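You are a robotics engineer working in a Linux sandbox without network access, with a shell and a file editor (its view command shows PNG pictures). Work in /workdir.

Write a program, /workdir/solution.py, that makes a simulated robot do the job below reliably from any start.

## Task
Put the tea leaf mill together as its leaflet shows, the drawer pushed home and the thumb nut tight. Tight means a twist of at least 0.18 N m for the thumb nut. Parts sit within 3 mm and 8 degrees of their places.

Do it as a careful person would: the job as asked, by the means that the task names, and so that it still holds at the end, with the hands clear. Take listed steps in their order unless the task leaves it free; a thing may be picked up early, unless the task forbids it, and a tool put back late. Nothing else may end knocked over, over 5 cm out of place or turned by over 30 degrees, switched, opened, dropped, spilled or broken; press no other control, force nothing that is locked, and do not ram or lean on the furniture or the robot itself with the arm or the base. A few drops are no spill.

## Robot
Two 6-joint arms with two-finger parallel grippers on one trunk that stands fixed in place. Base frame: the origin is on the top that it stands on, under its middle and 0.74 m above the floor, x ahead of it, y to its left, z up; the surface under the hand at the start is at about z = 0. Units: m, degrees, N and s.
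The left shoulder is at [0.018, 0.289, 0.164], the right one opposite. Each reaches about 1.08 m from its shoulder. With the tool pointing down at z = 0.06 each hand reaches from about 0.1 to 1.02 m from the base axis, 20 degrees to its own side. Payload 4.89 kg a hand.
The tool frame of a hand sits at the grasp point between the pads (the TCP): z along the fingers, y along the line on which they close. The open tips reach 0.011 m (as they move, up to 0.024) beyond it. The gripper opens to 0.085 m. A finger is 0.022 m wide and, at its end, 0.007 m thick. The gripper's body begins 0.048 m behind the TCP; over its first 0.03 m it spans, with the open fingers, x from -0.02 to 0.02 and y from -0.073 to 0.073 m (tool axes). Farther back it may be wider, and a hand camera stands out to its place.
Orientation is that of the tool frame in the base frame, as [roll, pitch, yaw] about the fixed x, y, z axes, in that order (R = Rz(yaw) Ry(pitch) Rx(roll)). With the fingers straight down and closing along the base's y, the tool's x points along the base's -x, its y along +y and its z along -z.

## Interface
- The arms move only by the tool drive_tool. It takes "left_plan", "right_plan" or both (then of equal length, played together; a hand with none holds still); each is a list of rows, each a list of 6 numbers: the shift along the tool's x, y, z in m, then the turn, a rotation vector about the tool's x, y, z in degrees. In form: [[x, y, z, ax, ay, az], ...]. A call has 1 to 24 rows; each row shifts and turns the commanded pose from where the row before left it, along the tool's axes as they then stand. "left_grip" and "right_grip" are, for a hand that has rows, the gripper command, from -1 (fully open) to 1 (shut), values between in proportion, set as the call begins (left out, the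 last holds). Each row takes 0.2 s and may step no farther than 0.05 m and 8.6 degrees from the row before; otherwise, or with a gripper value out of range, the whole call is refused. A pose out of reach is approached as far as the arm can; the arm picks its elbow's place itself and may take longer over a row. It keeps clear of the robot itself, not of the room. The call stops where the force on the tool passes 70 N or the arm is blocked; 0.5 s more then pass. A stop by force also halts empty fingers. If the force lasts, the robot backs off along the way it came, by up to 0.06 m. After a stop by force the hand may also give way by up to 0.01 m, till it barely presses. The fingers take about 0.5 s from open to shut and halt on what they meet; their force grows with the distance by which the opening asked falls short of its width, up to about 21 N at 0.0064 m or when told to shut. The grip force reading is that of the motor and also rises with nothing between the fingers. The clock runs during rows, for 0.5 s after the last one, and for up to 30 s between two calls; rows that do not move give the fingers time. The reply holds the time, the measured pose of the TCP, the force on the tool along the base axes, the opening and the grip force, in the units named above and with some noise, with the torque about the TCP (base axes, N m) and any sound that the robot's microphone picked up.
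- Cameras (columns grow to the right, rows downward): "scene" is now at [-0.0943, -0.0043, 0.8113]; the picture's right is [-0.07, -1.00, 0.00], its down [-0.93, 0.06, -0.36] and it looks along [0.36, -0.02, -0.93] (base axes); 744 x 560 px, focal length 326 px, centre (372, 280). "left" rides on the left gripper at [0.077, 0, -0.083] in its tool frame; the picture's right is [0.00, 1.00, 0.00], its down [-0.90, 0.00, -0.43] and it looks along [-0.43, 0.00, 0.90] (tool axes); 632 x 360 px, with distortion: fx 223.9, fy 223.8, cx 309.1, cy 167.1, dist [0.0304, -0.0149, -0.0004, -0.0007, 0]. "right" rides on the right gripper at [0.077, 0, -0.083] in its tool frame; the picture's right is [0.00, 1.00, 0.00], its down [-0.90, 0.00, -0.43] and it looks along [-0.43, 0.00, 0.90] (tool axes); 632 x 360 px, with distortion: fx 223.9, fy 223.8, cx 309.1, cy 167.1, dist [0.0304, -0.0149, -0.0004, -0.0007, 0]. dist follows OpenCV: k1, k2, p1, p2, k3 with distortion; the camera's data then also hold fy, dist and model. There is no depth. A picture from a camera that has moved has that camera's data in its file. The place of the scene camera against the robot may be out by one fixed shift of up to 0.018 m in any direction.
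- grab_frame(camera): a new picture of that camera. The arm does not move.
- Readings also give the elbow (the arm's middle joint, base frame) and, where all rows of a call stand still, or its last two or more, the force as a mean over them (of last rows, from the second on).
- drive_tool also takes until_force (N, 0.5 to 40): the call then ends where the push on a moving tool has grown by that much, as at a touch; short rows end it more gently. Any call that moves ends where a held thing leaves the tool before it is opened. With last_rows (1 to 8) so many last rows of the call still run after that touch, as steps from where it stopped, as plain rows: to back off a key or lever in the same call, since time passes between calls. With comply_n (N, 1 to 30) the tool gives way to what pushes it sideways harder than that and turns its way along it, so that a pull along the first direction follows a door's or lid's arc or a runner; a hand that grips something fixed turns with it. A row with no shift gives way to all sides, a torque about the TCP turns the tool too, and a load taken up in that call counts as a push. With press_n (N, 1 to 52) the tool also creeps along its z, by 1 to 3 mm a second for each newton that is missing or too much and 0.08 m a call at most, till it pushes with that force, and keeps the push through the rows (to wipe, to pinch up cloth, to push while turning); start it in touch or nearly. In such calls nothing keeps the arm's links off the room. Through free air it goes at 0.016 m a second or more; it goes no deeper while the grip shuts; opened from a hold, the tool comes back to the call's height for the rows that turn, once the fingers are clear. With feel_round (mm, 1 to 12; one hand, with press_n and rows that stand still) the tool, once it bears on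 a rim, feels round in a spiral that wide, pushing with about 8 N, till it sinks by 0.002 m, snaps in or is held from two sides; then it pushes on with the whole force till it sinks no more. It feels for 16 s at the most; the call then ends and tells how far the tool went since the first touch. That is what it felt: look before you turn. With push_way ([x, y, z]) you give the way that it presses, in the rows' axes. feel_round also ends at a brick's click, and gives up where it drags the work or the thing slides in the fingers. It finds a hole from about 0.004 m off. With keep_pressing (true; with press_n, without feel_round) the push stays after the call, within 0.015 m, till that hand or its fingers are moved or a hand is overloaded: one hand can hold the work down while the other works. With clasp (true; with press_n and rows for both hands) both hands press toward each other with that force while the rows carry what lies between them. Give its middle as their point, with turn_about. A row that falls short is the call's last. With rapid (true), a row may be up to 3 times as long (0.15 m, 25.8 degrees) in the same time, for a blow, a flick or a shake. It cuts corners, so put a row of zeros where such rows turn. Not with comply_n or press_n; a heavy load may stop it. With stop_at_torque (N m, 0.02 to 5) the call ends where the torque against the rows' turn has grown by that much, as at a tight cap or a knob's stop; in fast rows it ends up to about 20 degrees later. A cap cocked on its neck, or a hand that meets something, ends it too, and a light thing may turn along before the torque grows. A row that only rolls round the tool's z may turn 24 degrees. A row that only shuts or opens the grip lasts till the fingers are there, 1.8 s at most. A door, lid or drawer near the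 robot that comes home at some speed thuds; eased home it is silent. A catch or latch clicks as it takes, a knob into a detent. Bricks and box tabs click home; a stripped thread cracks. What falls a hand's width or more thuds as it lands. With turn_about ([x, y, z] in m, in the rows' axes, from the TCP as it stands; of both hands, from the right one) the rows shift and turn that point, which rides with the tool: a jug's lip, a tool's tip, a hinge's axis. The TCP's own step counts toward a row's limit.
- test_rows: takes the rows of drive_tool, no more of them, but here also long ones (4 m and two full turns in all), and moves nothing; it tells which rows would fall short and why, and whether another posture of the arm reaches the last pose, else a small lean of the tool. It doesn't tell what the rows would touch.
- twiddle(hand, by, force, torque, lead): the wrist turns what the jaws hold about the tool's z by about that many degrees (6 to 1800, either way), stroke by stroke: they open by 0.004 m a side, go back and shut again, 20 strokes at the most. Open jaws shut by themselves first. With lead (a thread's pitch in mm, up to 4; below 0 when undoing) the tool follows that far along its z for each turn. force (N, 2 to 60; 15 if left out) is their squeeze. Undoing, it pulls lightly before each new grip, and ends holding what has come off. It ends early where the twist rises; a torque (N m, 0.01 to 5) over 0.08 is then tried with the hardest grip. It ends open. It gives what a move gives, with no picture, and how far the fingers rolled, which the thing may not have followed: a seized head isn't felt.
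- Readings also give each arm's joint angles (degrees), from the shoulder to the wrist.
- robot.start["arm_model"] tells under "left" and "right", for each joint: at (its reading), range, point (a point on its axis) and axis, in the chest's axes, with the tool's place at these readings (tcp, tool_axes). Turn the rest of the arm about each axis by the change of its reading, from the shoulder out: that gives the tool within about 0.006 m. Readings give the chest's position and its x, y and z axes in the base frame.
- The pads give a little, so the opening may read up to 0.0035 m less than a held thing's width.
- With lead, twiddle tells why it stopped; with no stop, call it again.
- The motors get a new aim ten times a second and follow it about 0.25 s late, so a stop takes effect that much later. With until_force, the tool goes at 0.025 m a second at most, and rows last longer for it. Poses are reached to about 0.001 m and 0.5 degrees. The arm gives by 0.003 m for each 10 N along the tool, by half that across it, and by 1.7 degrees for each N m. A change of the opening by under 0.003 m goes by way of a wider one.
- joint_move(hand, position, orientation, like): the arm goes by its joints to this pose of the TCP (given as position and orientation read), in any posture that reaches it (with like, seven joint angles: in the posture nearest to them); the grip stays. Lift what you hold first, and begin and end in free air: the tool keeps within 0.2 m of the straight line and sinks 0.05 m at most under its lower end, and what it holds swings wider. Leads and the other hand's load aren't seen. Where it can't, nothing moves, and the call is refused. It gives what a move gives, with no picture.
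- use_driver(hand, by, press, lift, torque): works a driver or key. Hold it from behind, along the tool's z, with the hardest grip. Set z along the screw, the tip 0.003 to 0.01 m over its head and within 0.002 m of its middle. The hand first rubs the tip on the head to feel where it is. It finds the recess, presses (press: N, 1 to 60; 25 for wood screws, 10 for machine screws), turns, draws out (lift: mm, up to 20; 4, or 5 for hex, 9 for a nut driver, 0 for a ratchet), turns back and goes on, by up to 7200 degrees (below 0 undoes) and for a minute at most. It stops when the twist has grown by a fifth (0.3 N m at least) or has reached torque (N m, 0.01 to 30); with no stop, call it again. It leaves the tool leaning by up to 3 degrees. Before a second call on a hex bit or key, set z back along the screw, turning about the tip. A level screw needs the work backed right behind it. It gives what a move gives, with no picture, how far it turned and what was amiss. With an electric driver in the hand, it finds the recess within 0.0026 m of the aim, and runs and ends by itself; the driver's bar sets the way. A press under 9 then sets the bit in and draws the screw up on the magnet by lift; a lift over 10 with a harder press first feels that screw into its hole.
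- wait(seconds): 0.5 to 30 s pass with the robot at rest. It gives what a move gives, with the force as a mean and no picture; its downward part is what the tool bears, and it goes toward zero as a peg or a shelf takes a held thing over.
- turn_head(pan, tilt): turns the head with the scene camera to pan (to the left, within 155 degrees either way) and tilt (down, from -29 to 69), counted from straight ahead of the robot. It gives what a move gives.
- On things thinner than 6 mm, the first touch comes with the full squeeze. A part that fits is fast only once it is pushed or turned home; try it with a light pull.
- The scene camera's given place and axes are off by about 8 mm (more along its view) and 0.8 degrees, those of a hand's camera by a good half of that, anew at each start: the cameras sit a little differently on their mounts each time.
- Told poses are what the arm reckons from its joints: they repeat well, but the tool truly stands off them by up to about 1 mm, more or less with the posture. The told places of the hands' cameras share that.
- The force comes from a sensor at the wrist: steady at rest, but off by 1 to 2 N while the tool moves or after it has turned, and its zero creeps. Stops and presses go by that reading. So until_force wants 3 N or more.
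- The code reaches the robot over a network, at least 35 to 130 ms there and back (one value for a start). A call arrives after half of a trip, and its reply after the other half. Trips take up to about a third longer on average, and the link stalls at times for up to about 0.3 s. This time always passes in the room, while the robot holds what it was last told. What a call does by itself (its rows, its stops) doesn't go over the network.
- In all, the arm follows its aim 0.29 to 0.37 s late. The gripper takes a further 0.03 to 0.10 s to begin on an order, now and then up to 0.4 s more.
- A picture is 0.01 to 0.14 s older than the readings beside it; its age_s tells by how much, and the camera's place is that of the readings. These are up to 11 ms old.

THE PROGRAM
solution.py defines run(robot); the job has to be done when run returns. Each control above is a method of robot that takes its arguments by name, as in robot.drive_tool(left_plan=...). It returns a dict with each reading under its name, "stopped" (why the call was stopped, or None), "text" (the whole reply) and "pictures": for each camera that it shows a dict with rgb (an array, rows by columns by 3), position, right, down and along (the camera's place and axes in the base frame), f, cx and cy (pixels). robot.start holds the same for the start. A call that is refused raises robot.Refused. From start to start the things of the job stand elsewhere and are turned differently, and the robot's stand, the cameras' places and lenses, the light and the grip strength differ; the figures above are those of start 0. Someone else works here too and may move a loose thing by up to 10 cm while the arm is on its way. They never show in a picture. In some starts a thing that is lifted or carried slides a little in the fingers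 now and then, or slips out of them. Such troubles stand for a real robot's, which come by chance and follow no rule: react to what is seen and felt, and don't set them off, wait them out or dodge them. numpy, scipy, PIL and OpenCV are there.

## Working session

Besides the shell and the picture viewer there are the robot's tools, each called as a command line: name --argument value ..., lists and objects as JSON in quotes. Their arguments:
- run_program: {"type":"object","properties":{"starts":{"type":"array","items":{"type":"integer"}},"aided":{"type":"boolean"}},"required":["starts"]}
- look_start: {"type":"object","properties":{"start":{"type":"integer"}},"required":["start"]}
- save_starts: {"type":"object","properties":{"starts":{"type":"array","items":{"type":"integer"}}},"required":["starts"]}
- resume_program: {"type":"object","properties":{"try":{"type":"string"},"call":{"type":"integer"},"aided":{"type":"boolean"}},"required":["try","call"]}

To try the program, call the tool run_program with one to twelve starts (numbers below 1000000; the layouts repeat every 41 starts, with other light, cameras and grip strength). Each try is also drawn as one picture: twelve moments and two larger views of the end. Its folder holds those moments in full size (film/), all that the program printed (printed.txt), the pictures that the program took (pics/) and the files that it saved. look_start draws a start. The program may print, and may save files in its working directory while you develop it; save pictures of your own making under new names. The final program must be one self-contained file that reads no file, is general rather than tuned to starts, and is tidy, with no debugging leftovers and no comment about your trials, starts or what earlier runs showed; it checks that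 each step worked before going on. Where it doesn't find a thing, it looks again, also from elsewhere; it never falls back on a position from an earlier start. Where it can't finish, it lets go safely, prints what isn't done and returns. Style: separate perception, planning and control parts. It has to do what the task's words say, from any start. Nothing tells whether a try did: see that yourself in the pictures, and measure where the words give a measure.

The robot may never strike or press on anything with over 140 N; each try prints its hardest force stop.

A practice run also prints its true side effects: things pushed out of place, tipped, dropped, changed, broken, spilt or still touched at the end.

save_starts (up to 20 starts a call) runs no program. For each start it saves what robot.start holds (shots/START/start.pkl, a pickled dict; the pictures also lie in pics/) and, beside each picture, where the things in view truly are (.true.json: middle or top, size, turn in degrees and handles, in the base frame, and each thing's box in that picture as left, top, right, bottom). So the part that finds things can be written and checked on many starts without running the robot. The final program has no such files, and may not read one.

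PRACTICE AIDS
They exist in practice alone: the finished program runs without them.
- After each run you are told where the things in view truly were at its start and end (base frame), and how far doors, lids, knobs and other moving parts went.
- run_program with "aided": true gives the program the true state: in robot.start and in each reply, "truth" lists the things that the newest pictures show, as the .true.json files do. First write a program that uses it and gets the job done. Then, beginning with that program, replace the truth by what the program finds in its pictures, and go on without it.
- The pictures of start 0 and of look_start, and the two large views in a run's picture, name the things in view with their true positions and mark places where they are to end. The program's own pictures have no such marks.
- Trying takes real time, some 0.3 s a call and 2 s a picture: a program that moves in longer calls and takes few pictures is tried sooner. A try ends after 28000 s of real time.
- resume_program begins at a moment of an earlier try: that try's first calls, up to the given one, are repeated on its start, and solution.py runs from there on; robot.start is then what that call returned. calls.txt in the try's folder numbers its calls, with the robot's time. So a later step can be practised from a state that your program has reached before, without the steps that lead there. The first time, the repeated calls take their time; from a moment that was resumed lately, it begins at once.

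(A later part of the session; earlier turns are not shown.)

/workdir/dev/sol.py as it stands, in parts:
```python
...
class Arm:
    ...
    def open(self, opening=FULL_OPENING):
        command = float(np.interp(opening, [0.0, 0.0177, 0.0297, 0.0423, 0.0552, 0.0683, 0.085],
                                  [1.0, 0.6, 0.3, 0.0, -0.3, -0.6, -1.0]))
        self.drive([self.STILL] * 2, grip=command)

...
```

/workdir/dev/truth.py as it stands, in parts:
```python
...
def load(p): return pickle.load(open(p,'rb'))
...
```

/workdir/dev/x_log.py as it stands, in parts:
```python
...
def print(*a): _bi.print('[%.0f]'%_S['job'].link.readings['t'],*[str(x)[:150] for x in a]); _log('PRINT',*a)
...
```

```bash
cd /workdir; cat src/f_job.py; cat dev/x_log.py dev/data.py dev/build.py dev/show.py
```

```text
# =============================================================================
# The job
# =============================================================================


class Job:
    """Fits the parts one by one. Each step is chosen from what is known at the time, so a setback only costs a step."""

    SETBACKS = 10  # for one part
    TIGHT = 0.25  # N m: what the nut needs, and what the wrist's reading may be out by

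    def __init__(self, robot):
        self.link, self.world = Link(robot), World()
        self.hands = Hands(self.link, self.world)
        self.eyes = Eyes(self.link, self.hands, self.world)
        self.planner = self.hands.planner
        self.checked = []

    def do(self):
        """Returns the parts that could not be fitted."""
        for number, part in enumerate(STEPS):
            if not self.persist(lambda: self.fit(part)):
                return STEPS[number:]
        return () if self.persist(lambda: self.check(DRAWER)) else (DRAWER,)

    def persist(self, action):
        for _ in range(self.SETBACKS):
            try:
                action()
                return True
            except (Setback, self.link.robot.Refused) as setback:
                print("Setback:", setback)
                self.get_clear()
        return False

    def get_clear(self):
        """Lifts the hands out of the work, and forgets what they no longer hold."""
        for side, arm in self.hands.arms.items():
            load = self.world.loads.get(side)
            if load and not arm.holds(load.hold):
                del self.world.loads[side]
            if arm.state[2] < PERCH - 0.01:
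                arm.feel(raised(arm.state, PERCH), force=12)

    def fit(self, part):
        for _ in range(12):
            if part in self.world.fitted:
                return self.check(part)
            self.next_step(part)
        raise Setback(f"the {part.name} gets no nearer to its seat")

    def next_step(self, part):
        world, eyes, planner = self.world, self.eyes, self.planner
        if LEAFLET not in world.places:
            eyes.survey()
        elif MILL not in world.places:
            eyes.seek(MILL)
        elif not eyes.mounts[SIDES[0]]:
            eyes.find_front(eyes.calibrate(SIDES[0]))
        elif not world.front_known:
            eyes.find_front()
        elif world.loads:
            (side, load), = world.loads.items()
            choice = load.for_fitting and planner.fitting(side, load)
            if choice:
                (self.slide_in if part is DRAWER else self.put_on)(choice, load)
            else:
                self.set_down(expect(planner.parking(side, load), f"there is no room for the {part.name}"), load)
        elif part not in world.places:
            eyes.seek(part)
        elif HOPPER not in world.fitted and not all(map(planner.fittable, self.to_fit)):
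            self.turn_mill(expect(planner.mill_move(self.to_fit), "there is no room round the mill"))
        else:
            grasp = expect(planner.direct(part) or planner.relay(part), f"the {part.name} cannot be reached")
            if eyes.mounts[grasp.choice.side]:
                self.take(grasp.choice, grasp.load)
            else:
                eyes.calibrate(grasp.choice.side)

    @property
    def to_fit(self):
        return [part for part in STEPS if part not in self.world.fitted]

    def take(self, choice, load):
        """Takes a part up from the table."""
        world, part, hold, side = self.world, load.part, load.hold, choice.side
        arm = self.hands.reach(choice)
        arm.open(gape(hold))
        planned, (yaw, tilt) = world.places[part], choice.way[-1][3:]
        try:
            for backs in ((0.07, 0.05), (0.0,)):
                self.eyes.see(side, part)
                place = world.places[part]
                grip = holding_state(hold, place, yaw + bool(hold.yaws) * wrap(place.yaw - planned.yaw), tilt)
                self.hands.check_way(side, [backed_off(grip, back) for back in (*backs, 0)], [part])
                for back in backs:
                    expect(not arm.feel(backed_off(grip, back)), f"the fingers met something over the {part.name}")
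            arm.shut()
            expect(arm.holds(hold), f"the fingers missed the {part.name}")
        except Setback:
            arm.open(gape(hold))
            arm.move(backed_off(arm.state, max(0.06 - arm.state[2], 0)))
            raise
        load.in_tool = arm.frame.inverse() * (Frame.upright(*place.p, grip[3]) if part.round else place)
        world.loads[side] = load
        world.places.pop(part, None)
        arm.move(shifted(grip, UP * 0.01), 0.005)
        arm.move(backed_off(arm.state, 0.06), 0.015)
        arm.move(choice.way[0], 0.025)
        self.eyes.look(side)

    def release(self, arm, load):
        arm.open(slack_grip(load.hold))
        del self.world.loads[arm.side]

    def set_down(self, choice, load):
        """Stands a held part on the table."""
        world, side = self.world, choice.side
        arm = self.hands.reach(choice)
        spot = tool_frame(choice.way[-1]) * load.in_tool
        self.eyes.look(side)
        down = placing_state(load, spot, choice.way[-1][3])
        self.hands.check_way(side, [down], [])
        arm.feel(shifted(down, -UP * 0.001), force=4)
        expect(arm.holds(load.hold) and arm.state[2] < down[2] + 0.006, f"the {load.part.name} did not get to the table")
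        self.release(arm, load)
        world.put(load.part, Frame.upright(*spot.p[:2], 0, spot.yaw))
        arm.move(choice.way[0], 0.025)
        self.eyes.look(side)

    def turn_mill(self, choice):
        """Lifts the mill by its spindle just clear of the table, and sets it down turned."""
        world, hold = self.world, MILL.holds[0]
        arm = self.hands.reach(choice)
        arm.open(gape(hold))
        planned = world.places[MILL]
        self.eyes.see(choice.side, MILL)
        mill = world.places[MILL]
        _, grip, *_, goal, perch = (shifted(state, mill.p - planned.p) for state in choice.way)
        expect(not arm.feel(grip), "the fingers met something over the mill")
        start = arm.frame
        try:
            arm.shut()
            expect(arm.holds(hold), "the fingers missed the spindle")
            world.front_known = bool(world.fitted)
            arm.move(shifted(grip, UP * 0.011), 0.004)
            arm.move(shifted(goal, UP * 0.011), 0.01)
        finally:
            arm.drive(arm.rows_to(np.r_[arm.state[:2], grip[2] - 0.004, arm.state[3:]], 0.003))
            moved = arm.frame * start.inverse() * mill
            world.put(MILL, Frame.upright(*moved.p[:2], 0, moved.yaw))
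            arm.open(gape(hold))
        arm.move(perch, 0.025)
        self.eyes.look(choice.side)

    def line_up(self, arm, goal):
        """Looks and moves in turn, till the hand is at the goal, which follows from the mill and the load as seen."""
        for _ in range(5):
            self.eyes.see(arm.side, MILL)
            state = goal()
            miss = np.abs(state - arm.state)
            if miss[:3].max() < 0.002 and miss[3:].max() < 1.5:
                return
            self.hands.check_way(arm.side, [state], [MILL, *self.world.fitted])
            if miss[2] > 0.003:
                arm.move(raised(state, arm.state[2]), 0.01)
            expect(not arm.feel(state), "the part met something on its way to the mill")
        raise Setback("the part does not come into line with the mill")

    def put_on(self, choice, load):
        """Lowers a held part over the spindle to its seat."""
        world, part = self.world, load.part
        arm = self.hands.reach(choice)

        def at_height(z):
            return shifted(placing_state(load, world.seat(part), choice.way[0][3]), UP * (z - part.seat[2]))

        self.line_up(arm, lambda: at_height(SPINDLE_TIP + 0.008))
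        arm.move(at_height(SPINDLE_TIP + 0.004))
        seated = at_height(part.seat[2] + part.release)
        arm.feel(shifted(seated, -UP * 0.0015), force=5 if part is NUT else 10)
        if arm.holds(load.hold) and arm.state[2] > seated[2] + 0.002:
            self.eyes.look(arm.side)
            seated = at_height(part.seat[2] + part.release)
            if arm.state[2] > seated[2] + 0.002:
                arm.feel_round()
        if arm.holds(load.hold):
            expect(arm.state[2] < seated[2] + 0.002, f"the {part.name} does not go down")
            if part is NUT:
                self.tighten(arm)
        self.release(arm, load)
        world.fitted += (part,)
        arm.move(raised(arm.state, choice.way[0][2]), 0.02)

    def tighten(self, arm):
        for _ in range(5):
            stopped = self.link.call("twiddle", hand=arm.side, by=1800, force=15, torque=self.TIGHT, lead=1.0)["stopped"]
            if stopped:
                break
        expect(stopped and "torque asked" in stopped, "the thumb nut does not get tight")

    def slide_in(self, choice, load):
        """Slides the held drawer into its slot as far as the fingers allow, and pushes it home."""
        world = self.world
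        arm = self.hands.reach(choice)

        def states():
            return drawer_states(load, world.places[MILL], choice.way[0][3])

        self.line_up(arm, lambda: states()[0])
        out, inside = states()
        arm.move(shifted(out, (inside - out)[:3] * 0.1))
        arm.feel(inside, force=3)
        try:
            self.eyes.see(arm.side, MILL, within=0.004)
            expect(arm.holds(load.hold) and np.linalg.norm((arm.state - inside)[:3]) < 0.005, "the drawer does not go in")
        except Setback:
            arm.feel(out)
            raise
        self.release(arm, load)
        world.fitted += (DRAWER,)
        self.push_home(arm, *choice.way[0][3:])

    def push_home(self, arm, yaw, tilt):
        mill = self.world.places[MILL]
        behind, home = pushing_states(mill, yaw + wrap(4 * (mill.yaw - yaw)) / 4, tilt)
        expect(not arm.feel(behind), "the fingers met something before the drawer")
        arm.shut()
        arm.feel(shifted(home, mill.R[:, 1] * 0.002), force=3)
        arm.move(shifted(arm.state, -mill.R[:, 1] * 0.015), 0.01)
        arm.move(raised(arm.state, PERCH), 0.025)
        arm.open()

    def check(self, part):
        """Looks whether a fitted part is in its seat; a drawer that stands out is pushed again."""
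        world = self.world
        if MILL not in world.places:
            self.eyes.seek(MILL)
        mill = world.places[MILL]
        view, shown = self.eyes.look_from(SIDES[0], world.seat(part)(part.middle), mill.yaw + 90, 35, 0.24)
        expect(MILL in shown, "the mill is not where it was")
        body, off = seat_check(view, world, part)


def run(robot):
    job = Job(robot)
    undone = job.do()
    if undone:
        print("Not done:", ", ".join(part.name for part in undone))
# ---- development logging ----
import pickle as _pk, time as _tm, traceback as _tb, builtins as _bi, os as _os
_BY={p.name:p for p in STEPS}; _BY['leaflet']=LEAFLET; _BY['leaf mill base']=MILL
_LOG=open('log.txt','w'); _S=dict(T={},n=0,job=None,t0=_tm.time())
def _log(*a): _bi.print(*a,file=_LOG,flush=True)
def print(*a): _bi.print('[%.0f]'%_S['job'].link.readings['t'],*[str(x)[:150] for x in a]); _log('PRINT',*a)
def _true(th):
    c=np.array(th['centre']); n=th['name']; F=Frame.upright(c[0],c[1],th['foot_top_z'][0],th['yaw'])
    if n=='leaflet': return Frame.upright(c[0],c[1],0,th['yaw']+90)*Frame((-0.0965,0,0))
    return F*Frame({'powder drawer':(0,0.0105,0),'mill crank':(-0.0365,0,0)}.get(n,(0,0,0)))
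def _tw(F): return np.r_[F.p*1000,Rotation.from_matrix(F.R).as_rotvec(degrees=True)].round(1).tolist()
def _plain(F): return (F.p,F.R)
class _Robot:
    def __init__(s,r): s._r=r; s.start=r.start; s.Refused=r.Refused; s.calls=0
    def __getattr__(s,name):
        def f(**k):
            r=getattr(s._r,name)(**k); s.calls+=1; job=_S['job']
            for th in r.get('truth') or []: _S['T'][th['name']]=th
            if name=='grab_frame':
                _S['n']+=1; w=job.world; side=k['camera']; m=job.eyes.mounts[side]; ld=w.loads.get(side)
                _pk.dump(dict(side=side,pic=dict(r['pictures'][side]),last={a:b for a,b in job.link.readings.items() if a not in('pictures','truth')},truth=r.get('truth'),known=dict(_S['T']),mount=m and _plain(m),
                    places={t.name:_plain(p) for t,p in w.places.items()},fitted=[t.name for t in w.fitted],table=w.table,
                    load=ld and (ld.part.name,_plain(ld.in_tool),ld.hold.width),step=_S.get('step')),open('v%03d.pkl'%_S['n'],'wb'))
                _log('  #%d picture v%03d %s'%(s.calls,_S['n'],side))
            elif 'right_position' in r:
                side=k.get('hand') or ('left' if 'left_plan' in k else 'right'); job.link.readings=r; a=job.hands.arms[side]
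                _log('  #%d t%.1f %s %s %d rows %s'%(s.calls,r['t'],name,side[0],len(k.get(side+'_plan',())),{x:(y if not isinstance(y,float) else round(y,2)) for x,y in k.items() if not x.endswith('plan') and x not in('push_way','hand')} or ''),
                     (a.state*[1e3,1e3,1e3,1,1]).round(1).tolist(),'F',r[side+'_force'],'M',r[side+'_moment'],'o',r[side+'_opening'],(r['stopped'] or '')[:200],
                     {x:y for x,y in r.items() if not x.startswith(('left','right','chest','head')) and x not in('t','text','stopped','truth','pictures')} or '')
                if name=='twiddle' or 'feel_round' in k: _log('     TEXT',' | '.join(l for l in r['text'].split('\n') if not l.startswith(('left','right','chest','head')))[:600])
            return r
        return f
def _trace(cls,name):
    f=getattr(cls,name)
    def g(self,*a,**k):
        t=_tm.process_time(); _S['step']=name
        _log('>>',name,*[x.name if isinstance(x,Thing) else x.part.name if isinstance(x,Load) else '%s %s score %.3f'%(x.side,(x.way[-1]*[1e3,1e3,1e3,1,1]).round(0).tolist(),x.score) if isinstance(x,Choice) else x if isinstance(x,str) else '' for x in a])
        return f(self,*a,**k)
    setattr(cls,name,g)
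for _c,_ns in ((Job,'take set_down turn_mill put_on tighten slide_in push_home check get_clear stand_up'),(Eyes,'survey seek calibrate find_front')):
    for _n in _ns.split():
        if hasattr(_c,_n): _trace(_c,_n)
_take_in=take_in
def take_in(world,view,*a,**k):
    shown=_take_in(world,view,*a,**k); out=[]
    for t,b in shown.items():
        th=_S['T'].get(t.name); e=''
        if th: e=' e%s'%((b.place.p-_true(th).p)[:2]*1000).round(1).tolist()+('' if t.round else ' y%.1f'%wrap(b.place.yaw-th['yaw']))+(' TILT%d'%th['tilt'] if th['tilt']>3 else '')
        else: e=' @%s'%(b.place.p[:2]*1000).round(0).tolist()+('' if t.round else ' y%.0f'%b.place.yaw)
        out.append('%s c%.2f s%.2f v%.1f%s'%(t.name.split()[-1],b.colour,b.support,b.share,e))
    _log('     shown:',' | '.join(out),'; missing',[t.name.split()[-1] for t in SEARCH_ORDER if world.loose(t) and t not in world.places]); return shown
_follow=follow_load
def follow_load(view,load,*a):
    r=_follow(view,load,*a); P=view.hand*load.in_tool; th=_S['T'].get(load.part.name)
    _log('     load:',*['s%.2f n%d %s'%(b.support,b.points,_tw(P.inverse()*b.place)) for b in (r if isinstance(r,tuple) else [r])],th and 'true %s tilt %s'%((P.local(_true(th).p)*1000).round(1).tolist(),th['tilt'])); return r
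_seat=seat_check
def seat_check(view,world,part):
    r=_seat(view,world,part); th=_S['T'].get(part.name); m=_S['T'].get(MILL.name)
    _log('     seat:',part.name,'s%.2f n%d'%(r[0].support,r[0].points),_tw(r[1]),th and m and 'true %s tilt %s'%(_tw((_true(m)*Frame(part.seat)).inverse()*_true(th)),th['tilt'])); return r
_front=front_of
def front_of(signs):
    r=_front(signs); _log('     front',r,[' '.join('%d:%.1f/%.2f'%(k,*x) for k,x in enumerate(s) if x[0]) for s in signs]); return r
_cal=calibrate
def calibrate(world,views):
    r=_cal(world,views); _log('     MOUNT',r and _tw(r)); return r
_leaf=find_leaflet
def find_leaflet(views):
    r=_leaf(views); th=_S['T'].get('leaflet'); _log('     LEAFLET',r and _tw(r),r and th and _tw(_true(th).inverse()*r),'wall',_S['job'].world.wall,_S['job'].world.table.round(3).tolist()); return r
_init=Job.__init__
def _job_init(self,robot): _S['job']=self; _init(self,robot)
Job.__init__=_job_init
_run=run
def run(robot):
    for th in robot.start.get('truth') or []: _S['T'][th['name']]=th
    r=_Robot(robot)
    try: _run(r)
    except Exception: _bi.print(_tb.format_exc()[-1500:]); _log(_tb.format_exc())
    print('end; calls %d pictures %d real %.0f s cpu %.0f s'%(r.calls,_S['n'],_tm.time()-_S['t0'],_tm.process_time()))
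from truth import *
from mont import mont
import glob,os
_m=load('/workdir/shots/0/start.pkl'); LINK={h:Linkage(_m['arm_model'][h],np.array(_m['chest position'])) for h in SIDES}
class _L: pass
def view_of(f,offset=None):
    d=load(f); side=d.get('side','right'); l=_L(); l.readings=d['last']; arms={h:Arm(l,h,LINK[h]) for h in SIDES}
    caps=[*MAST,*arm_capsules(LINK[side],arms[side].state)[:6],*arm_capsules(LINK[OTHER[side]],arms[OTHER[side]].state)]
    v=View(d['pic'],arms[side].frame,arms[side].opening,caps,offset); v.side=side; v.name=f[5:-4]
    T={**d.get('known',{}),**{t['name']:t for t in d['truth'] or []}}
    v.truth={BYNAME[n]:true_place(t) for n,t in T.items()}; v.raw={BYNAME[n]:t for n,t in T.items()}; v.inview=[BYNAME[t['name']] for t in d['truth'] or []]
    return v
RUNS=sorted(glob.glob('runs/014_*'),key=lambda p:int(p.split('start')[1]))
def bgr(v,g=0.7): return (255*(v.rgb[...,::-1]/255.)**g).astype(np.uint8).copy()
def crop(v,shape,place,others=(),size=300,pad=12,dots=True,tag=''):
    P,N=outline(v,Body(shape,place),[Body(shape,place),*others],2.0); uv=v.project(place(P)); all_=v.project(place(shape.vertices))
    c=(all_.min(0)+all_.max(0))/2; r=(all_.max(0)-all_.min(0)).max()/2+pad; k=size/(2*r)
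    A=np.array([[k,0,size/2-k*c[0]],[0,k,size/2-k*c[1]]]); im=cv2.warpAffine(bgr(v),A,(size,size),flags=cv2.INTER_CUBIC)
    if len(P) and dots:
        o,s=edges_near(v,uv,N,1.5)
        for p,oo,ss in zip(uv@A[:,:2].T+A[:,2],o,s): cv2.circle(im,tuple(int(round(x)) for x in p),1,(0,255,0) if ss>2.5 and abs(oo)<.9 else (0,0,255),-1)
    cv2.putText(im,tag,(3,12),0,0.4,(0,255,255),1)
    return im
def tw(F): return np.r_[F.p*1000,Rotation.from_matrix(F.R).as_rotvec(degrees=True)]
def logged(f):
    """view + world as the program had them"""
    d=load(f); m=d['mount'] and Frame(*d['mount']); v=view_of(f,m)
    W=World(); W.table=d['table']; W.fitted=tuple(BYNAME[n] for n in d['fitted'])
    for n,p in d['places'].items(): W.put(BYNAME[n],Frame(*p))
    v.step=d['step']; v.load=None
    if d['load']:
        part=BYNAME[d['load'][0]]; v.load=W.loads[v.side]=Load(part,Hold((0,0,0),d['load'][2],()),Frame(*d['load'][1]))
    return v,W
import sys,glob
parts=sorted(glob.glob('/workdir/src/[a-z]_*.py'))
src=''.join(open(p).read() for p in parts)
open('/workdir/dev/sol.py','w').write(src)
if len(sys.argv)>1:
    extra=''.join('\n\n'+open(a).read() for a in sys.argv[1:] if a!='final')
    open('/workdir/solution.py','w').write(src+extra)
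import sys,pickle,glob,cv2
from mont import mont
k=float(sys.argv[1]); cols=int(sys.argv[2])
fs=[f for a in sys.argv[3:] for f in sorted(glob.glob(a))]
ims=[]
for f in fs:
    im=cv2.resize(pickle.load(open(f,'rb'))['pic']['rgb'][...,::-1],None,fx=k,fy=k,interpolation=cv2.INTER_AREA if k<1 else cv2.INTER_CUBIC).copy()
    cv2.putText(im,f[5:-4],(4,14),0,0.45,(0,255,255),1); ims.append(im)
mont(ims,cols)
```

```bash
cd /workdir; sed -n 1,97p dev/bundle.py; cat dev/truth.py; cat dev/feas.py; cat dev/t_cal.py; ls runs; python3 -c "
import pickle;print(pickle.load(open('dims.pkl','rb')))"
```

```text
from data import *
import sys,time
B={
MILL:(lambda d: block("iron",-d['p'],d['p'],-d['p'],d['p'],0,d['pz'])+block("walnut",-d['b'],-d['s'],-d['b'],d['b'],d['pz'],d['bz'])+block("walnut",d['s'],d['b'],-d['b'],d['b'],d['pz'],d['bz'])
   +block("walnut",-d['s'],d['s'],30,d['b']-.1,d['pz'],d['bz'])+block("walnut",-d['t'],d['t'],-d['t'],d['t'],d['bz'],d['tz'])
   +lathe("brass",[(d['ro'],d['tz']),(d['ro'],d['rz']),(d['ri'],d['rz']),(d['ri'],d['tz'])],sides=48)+lathe("steel",[(d['sr'],d['tz']),(d['sr'],d['sz'])],False,16)
   +block("steel",-d['q'],d['q'],-d['q'],d['q'],d['sz'],d['qz'])+lathe("steel",[(d['th'],d['qz']),(d['th'],d['tip'])],False,16),
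   dict(p=65.5,pz=11.5,b=52.6,s=29.1,bz=50.8,t=55.1,tz=75,ro=32.9,ri=25.5,rz=81.4,sr=5.1,sz=147.5,q=3.7,qz=158,th=2.8,tip=170)),
DRAWER:(lambda d: sweep([rectangle(-d['a'],d['a'],-d['b'],d['e'],0),rectangle(-d['a'],d['a'],-d['b'],d['e'],d['z']),rectangle(-d['ai'],d['ai'],-d['bf'],d['bj'],d['z']),rectangle(-d['ai'],d['ai'],-d['bf'],d['bj'],d['f'])],"beech",False)
   +sweep([rectangle(-d['na'],d['na'],-d['nz'],d['nz'],-d['n']),rectangle(-d['a'],d['a'],-17,17,-d['e'])],"beech",False).at(Frame((0,0,0.017),FACING_FRONT))
   +lathe("brass",[(d['r1'],d['b']),(d['r1'],d['k1']),(d['r2'],d['k2']),(d['r2'],d['k3']),(d['r3'],d['k4'])],False,16).at(Frame((0,0,d['kz']/1e3),FACING_FRONT)),
   dict(a=28,b=40,e=35,z=34,ai=24,bj=31.5,bf=36,f=4,na=25.5,nz=14.5,n=40,r1=3.5,k1=48,r2=7,k2=51,k3=58,r3=5,k4=61,kz=17)),
CONE:(lambda d: lathe("ceramic",[(d['r0'],0),(d['r1'],d['z1']),(d['r2'],d['z']),(d['h'],d['z']),(d['h2'],0)]),dict(r0=15.5,r1=15.5,z1=9,r2=10,z=26,h=5.5,h2=5.5)),
RING:(lambda d: lathe("iron",[(d['r'],0),(d['r'],d['z']),(d['h'],d['z']),(d['h2'],0)]),dict(r=24,z=20,h=19.5,h2=19.5)),
HOPPER:(lambda d: lathe("copper",[(d['r0'],0),(d['r1'],19),(d['r2'],44),(d['r3'],d['z']),(d['h3'],d['z']),(d['h1'],19),(d['h0'],0)]),dict(r0=27,r1=27,r2=29,r3=29,z=50,h3=27,h1=25.5,h0=25.5)),
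LID:(lambda d: lathe("iron",[(d['r0'],0),(d['r0'],d['z0']),(d['r'],d['z0']),(d['r'],d['z1']),(d['b'],d['z2']),(d['b'],d['z']),(d['h'],d['z']),(d['h'],0)]),dict(r0=24,z0=5.5,r=29,z1=9.5,b=11,z2=12,z=22.8,h=5.3)),
CRANK:(lambda d: sweep([square(d['a'],0),square(d['a'],d['z']),square(d['h'],d['z']),square(d['h'],0)],"steel",True)+block("steel",d['a'],d['e'],-d['w'],d['w'],d['z0'],d['z1'])
   +lathe("walnut",[(d['k0'],d['kz0']),(d['k1'],d['kz1']),(d['k1'],d['kz2']),(d['k2'],d['kz3'])],False,16).at(Frame((d['kx']/1e3,0,0))),
   dict(a=10,z=10.6,h=4.1,e=76,w=5.9,z0=1,z1=5.3,k0=7.6,kz0=6.2,k1=10.5,kz1=15.5,kz2=30,k2=7.5,kz3=35,kx=72)),
NUT:(lambda d: lathe("brass",[(d['r0'],0),(d['r0'],d['z0']),(d['r'],d['z0']),(d['r'],d['z1']),(d['r2'],d['z']),(d['h'],d['z']),(d['h'],0)]),dict(r0=7,z0=4,r=13.6,z1=14,r2=12.6,z=15,h=2.9)),
}
if os.path.exists('dev/dims.pkl') and 'fresh' not in sys.argv:
    for t,d in load('dev/dims.pkl').items(): B[BYNAME[t]][1].update({k:v for k,v in d.items() if k in B[BYNAME[t]][1]})
D0={t:dict(B[t][1]) for t in B}
def outline2(view,shape,place,others,spacing=2.5):
    seen=view.frame.inverse()*place; corners=seen(shape.vertices)
    facing=(np.sum((shape.normals@seen.R.T)*corners[shape.faces[:,0]],axis=1)<0)[shape.edge_faces]
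    ends=shape.edge_ends[(facing[:,0]!=facing[:,1])|facing.all(axis=1)&shape.creased]
    spans=np.diff(view.pixels(corners[ends]),axis=1)[:,0]; lengths=np.minimum(np.linalg.norm(spans,axis=1),400)
    marks=np.arange(spacing/2,lengths.sum(),spacing); edge=np.searchsorted(np.cumsum(lengths),marks); share=((np.cumsum(lengths)[edge]-marks)/lengths[edge])[:,None]
    E=ends[edge]; points=shape.vertices[E[:,0]]*share+shape.vertices[E[:,1]]*(1-share); normals=unit(spans[edge])@[[0,1],[-1,0]]; pixels=view.pixels(seen(points))
    shown=(seen(points)[:,2]>0.03)&view.lookup(view.open,pixels+2*normals)&view.lookup(view.open,pixels-2*normals)
    for other,where in[(shape,place),*others]: shown[shown]=~hidden(seen(points[shown]),view.frame.local(where(other.vertices))[other.faces])
    return points[shown],normals[shown],E[shown],share[shown]
OFF=load('dev/gold.pkl')['off']; views=[]
for r in RUNS:
    for f in sorted(glob.glob(r+'/*.pkl')):
        if load(f)['side']=='right' and 'survey' not in f: v=view_of(f,OFF[r]); v.run=r; v.things=[t for t in v.inview if t in B]; views.append(v)
for r in('runs/010_start17','runs/010_start25'):
    for f in sorted(glob.glob(r+'/*_hover0.pkl')+glob.glob(r+'/*_down.pkl')):
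        v=view_of(f,OFF[r]); v.run=r; v.things=[t for t in v.inview if t in B and v.truth[t].p[2]<0.002 and (t is not MILL or 'cone' in f)]; views.append(v)
for r in sorted(glob.glob('runs/017_*')):
    fs=sorted(glob.glob(r+'/v*.pkl'))[4:24]; OFF[r]=Frame(*load(fs[-1])['mount'])
    for f in fs:
        v=view_of(f,OFF[r]); v.run=r; v.things=[t for t in v.inview if t in B and v.raw[t]['tilt']<3]; views.append(v)
for st in(17,):
    r='runs/017_start17'
    for f in glob.glob('runs/012_start17/drawer_[dhf][oer][wlo][nd]*.pkl'):
        v=view_of(f,OFF[r]); v.run=r; v.things=[DRAWER]; views.append(v)
r='runs/014_start16'
for n in('hover','down','held','front'):
    v=view_of('runs/012_start16/drawer_%s.pkl'%n,OFF[r]); v.run=r; v.things=[DRAWER]; views.append(v)
idx={}; sig=[]; 
def var(key,s):
    if key not in idx: idx[key]=np.arange(len(sig),len(sig)+len(s)); sig.extend(s)
    return idx[key]
deg=np.pi/180
def pkey(v,t): return (v.run,t.name,tuple(np.round(v.truth[t].p,3)))
for t in B: var(t.name,[1e-4 if k in('z','tz','tip','qz','kz3','sz') and not (t is CRANK and k=='z') else 0.5 for k in B[t][1]])
for v in views:
    var(v.run,[.005]*3+[deg]*3); var((v.run,'f'),[0.004 if 'f' in sys.argv else 1e-7]); var(v.name,[.0005]*3+[.1*deg]*3); v.f0=v.focal.copy()
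    for t in v.things: up=v.truth[t].p[2]>.002; var(pkey(v,t),[.001,.001,.0007 if up else 1e-7,deg if up else 1e-7,1e-7,1e-7 if t.round else deg])
sig=np.array(sig); x=np.zeros(len(sig)); print(len(views),len(x))
def setv(v): v.frame=v.told*OFF[v.run]*Frame.twist(x[idx[v.run]]+x[idx[v.name]]); v.focal=v.f0*(1+x[idx[v.run,'f']][0])
def place(v,t): return v.truth[t]*Frame.twist(x[idx[pkey(v,t)]])
for span in(4,4,3,3,3,2,2,2,2,1.5,1.5,1.5,1.5,1.5):
    S={}; dV={}
    for t,(b,d) in B.items():
        d.update({k:D0[t][k]+x[i] for k,i in zip(d,idx[t.name])}); S[t]=b(d); dV[t]=np.stack([(b({**d,k:d[k]+.01}).vertices-S[t].vertices)/.01 for k in d],-1)
    H=np.diag(1/sig**2); g=-x/sig**2; res=[]
    for v in views:
        setv(v)
        for t in v.things:
            P=place(v,t)
            if np.linalg.norm(P.p-v.frame.p)>(0.4 if t is MILL else 0.28): continue
            p,n,E,sh=outline2(v,S[t],P,[(S[o],place(v,o)) for o in v.things if o is not t and np.linalg.norm(v.truth[o].p-P.p)<.25])
            if len(p)<15: continue
            q=v.frame.local(P(p)); uv=v.pixels(q); o,st=edges_near(v,uv,n,span)
            pull=n*v.focal/q[:,2:]; pull=np.c_[pull,-np.sum(pull*q[:,:2],1)/q[:,2]]; own=pull@v.frame.R.T@P.R; cam=np.c_[-pull,-np.cross(q,pull)]
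            dd=np.einsum('ni,nik->nk',own,dV[t][E[:,0]]*sh[...,None]+dV[t][E[:,1]]*(1-sh[...,None]))
            J=np.c_[own,np.cross(p,own),cam,cam,np.sum(n*(uv-v.centre),1),dd]; I=np.r_[idx[pkey(v,t)],idx[v.run],idx[v.name],idx[v.run,'f'],idx[t.name]]
            w=np.clip((st-2)/6,0,1)/(1+(o/(span*.5))**2)**2/1.0
            H[np.ix_(I,I)]+=J.T@(w[:,None]*J); g[I]+=J.T@(w*o); res.append(o[st>4])
    x+=np.linalg.solve(H*sig*sig[:,None],g*sig)*sig; print('median miss',np.median(np.abs(np.concatenate(res))),flush=True)
sd=np.sqrt(np.diag(np.linalg.inv(H*sig*sig[:,None])))*sig
for t,(b,d) in B.items(): print(t.name,' '.join('%s=%.2f%s'%(k,D0[t][k]+x[i],'?' if sd[i]>.25 else '') for k,i in zip(d,idx[t.name])))
for r in OFF: print(r,tw(OFF[r]*Frame.twist(x[idx[r]])),'change',x[idx[r]]*([1e3]*3+[1/deg]*3),'f',x[idx[r,'f']]*100)
J=np.array([x[idx[v.name]]*([1e3]*3+[1/deg]*3) for v in views]); print('view jitter sd',J.std(0))
for k in('cal0','cal1','cal2','cal3'): print(k,J[[k in v.name for v in views]].mean(0),J[[k in v.name for v in views]].std(0))
pickle.dump({t.name:{k:D0[t][k]+x[i] for k,i in zip(B[t][1],idx[t.name])} for t in B},open('dev/dims.pkl','wb'))
for v in views: setv(v)
pickle.dump(dict(off={r:OFF[r]*Frame.twist(x[idx[r]]) for r in OFF},frames={v.name:v.frame for v in views},places={v.name:{t.name:place(v,t) for t in v.things} for v in views}),open('dev/gold.pkl','wb'))
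ims=[]
for t in (DRAWER,):
    c=sorted([v for v in views if t in v.things and v.lookup(v.open,v.project(v.truth[t](t.middle)))],key=lambda v:np.linalg.norm(v.truth[t].p-v.frame.p))
    ims+=[crop(v,S[t],place(v,t),size=450,tag=v.name[4:]) for v in [c[i] for i in(0,1,3,8,16,22,26,30)]]
mont(ims,4)
from sol import *
import pickle,json
np.set_printoptions(suppress=True,precision=3,linewidth=200)
def load(p): return pickle.load(open(p,'rb'))
BYNAME={p.name:p for p in STEPS}; BYNAME['leaflet']=LEAFLET; BYNAME['leaf mill base']=MILL
def true_place(th):
    c=np.array(th['centre']); n=th['name']
    F=Frame.upright(c[0],c[1],th['foot_top_z'][0],th['yaw'])
    if n=='leaflet': return Frame.upright(c[0],c[1],0,th['yaw']+90)*Frame((-0.0965,0,0))
    if n=='powder drawer': return F*Frame((0,0.0105,0))
    if n=='mill crank': return F*Frame((-0.0365,0,0))
    return F
def true_world(things):
    w=World()
    for th in things: w.places[BYNAME[th['name']]]=true_place(th)
    return w
def shot_things(s):
    T={}
    for c in('scene','left','right'):
        for th in json.load(open(f'/workdir/shots/{s}/pics/000_{c}.true.json'))['things']: T[th['name']]=th
    return list(T.values())
EDGES={int(k):min((0.5,0.55,0.6,0.7),key=lambda e:abs(e-v)) for k,v in json.load(open('/workdir/dev/edges.json')).items()}; EDGES[18]=0.7
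def setup(s):
    d=load(f'/workdir/shots/{s}/start.pkl'); w=true_world(shot_things(s)); w.wall=EDGES[s]+0.02
    L={h:Linkage(d['arm_model'][h],np.array(d['chest position'])) for h in('left','right')}
    S={'left':np.array([0.68,0.29,0.45,0,0]),'right':np.array([0.68,-0.29,0.45,0,0])}
    return w,Planner(w,L,S.get),S
from truth import *
import time,sys
def goto(P,S,c,load=None,opening=0.06):
    o=OTHER[c.side]; msg=''
    if np.abs(c.rest-S[o]).max()>1e-6:
        if P.space(o,0.085).route(S[o],c.rest) is None: msg+='(no route for rest)'
        S[o]=c.rest
    if P.space(c.side,opening,load).route(S[c.side],c.way[0]) is None: msg+='(no route)'
    S[c.side]=c.way[0]; return msg
for s in ([int(a) for a in sys.argv[2:]] or range(int(sys.argv[1]),40,2)):
    w,P,S=setup(s); t0=time.time(); out=[]
    for th in STEPS:
        if th not in w.places: continue
        t1=time.time(); m=''
        todo=[p for p in STEPS if p not in w.fitted]
        if th is DRAWER and not all(P.fittable(p) for p in todo):
            bad=[p.name for p in todo if not P.fittable(p)]
            c=P.mill_move(todo)
            if not c: out.append('MILL STUCK '+str(bad)); break
            m+=goto(P,S,c); d=c.way[-1]-c.way[0]; M=w.places[MILL]; w.places[MILL]=Frame.upright(*(M.p+d[:3]),M.yaw+d[3]); S[c.side]=c.way[-1]
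            m+='mill[%s %s %d %dmm]'%(','.join(b.split()[-1] for b in bad),c.side[0],d[3],np.linalg.norm(d[:3])*1000)
        g=P.direct(th)
        if not g:
            r=P.relay(th)
            if not r: out.append(th.name+' STUCK'); del w.places[th]; continue
            m+=goto(P,S,r.choice); c=P.setting_down(r.choice.side,th,r.hold.width,r.in_tool,r.spot); del w.places[th]; m+=goto(P,S,c,(th,r.in_tool)); w.places[th]=r.spot; m+='relay[%s %d]'%(r.choice.side[0],r.choice.way[0][4]); g=P.direct(th)
        m+=goto(P,S,g.choice); del w.places[th]; c=P.fitting(g.choice.side,th,g.hold.width,g.in_tool); m+=goto(P,S,c,(th,g.in_tool)); w.fitted.append(th)
        if g.choice.side=='left': m+='LEFT'
        if m or time.time()-t1>3: out.append('%s:%s %.0fs'%(th.name.split()[-1],m,time.time()-t1))
    print(s,' | '.join(out),flush=True)
from data import *
import time,sys
G=load('dev/gold.pkl')
for r in RUNS[int(sys.argv[1])::2]:
    S=[view_of(f) for f in sorted(glob.glob(r+'/survey*.pkl'))]
    V=[view_of(f) for f in sorted(glob.glob(r+'/cal*.pkl'))]; t0=time.time()
    W=World(); Bd=np.array([v.table_bounds() for v in S]); W.table=np.array([Bd[:,0].min(0),Bd[:,1].max(0)]); W.put(LEAFLET,S[0].truth[LEAFLET])
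    for v in S: take_in(W,v)
    t1=time.time(); n0=len(W.places)
    m=calibrate(W,V); t2=time.time()
    if m is None: print(r,'FAILED'); continue
    T=V[-1].truth
    print(r,n0,'off',tw(m).round(1),'vs gold',tw(G['off'][r].inverse()*m).round(2),'%.1f %.1fs'%(t1-t0,t2-t1))
    print('     ',' | '.join('%s %s'%(t.name.split()[-1],(W.places[t].p-T[t].p)[:2].round(4)*1000) if t in W.places else t.name+' MISSING' for t in SEARCH_ORDER))
    for f in sorted(glob.glob(r+'/hover*.pkl'),key=os.path.getmtime):
        v=view_of(f,m)
        if v.side!='right': continue
        t0=time.time(); sh=take_in(W,v); out=[]
        for t in SEARCH_ORDER:
            if t not in W.places: out.append(t.name.split()[-1]+' GONE'); continue
            e=np.linalg.norm((W.places[t].p-v.truth[t].p)[:2])*1000
            if t in sh or e>4: out.append('%s %s%.1f q%.2f'%(t.name.split()[-1],'XXX' if e>4 else '',e,sh[t].quality if t in sh else -1))
        print('       ',f.split('_')[-1][:-4],'%.1fs'%(time.time()-t0),' | '.join(out))
002_start1
004_start0
005_start0
006_start0
007_start0
008_start2
009_start17
010_start17
010_start25
010_start32
011_start16
011_start17
012_start16
012_start17
013_start17
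014_start1
014_start10
014_start12
014_start16
014_start18
014_start2
014_start28
014_start3
014_start4
014_start5
014_start7
014_start9
015_start9
016_start28
017_start0
017_start17
017_start25Traceback (most recent call last):
  File "<string>", line 2, in <module>
    import pickle;print(pickle.load(open('dims.pkl','rb')))
                                    ~~~~^^^^^^^^^^^^^^^^^
FileNotFoundError: [Errno 2] No such file or directory: 'dims.pkl'
```

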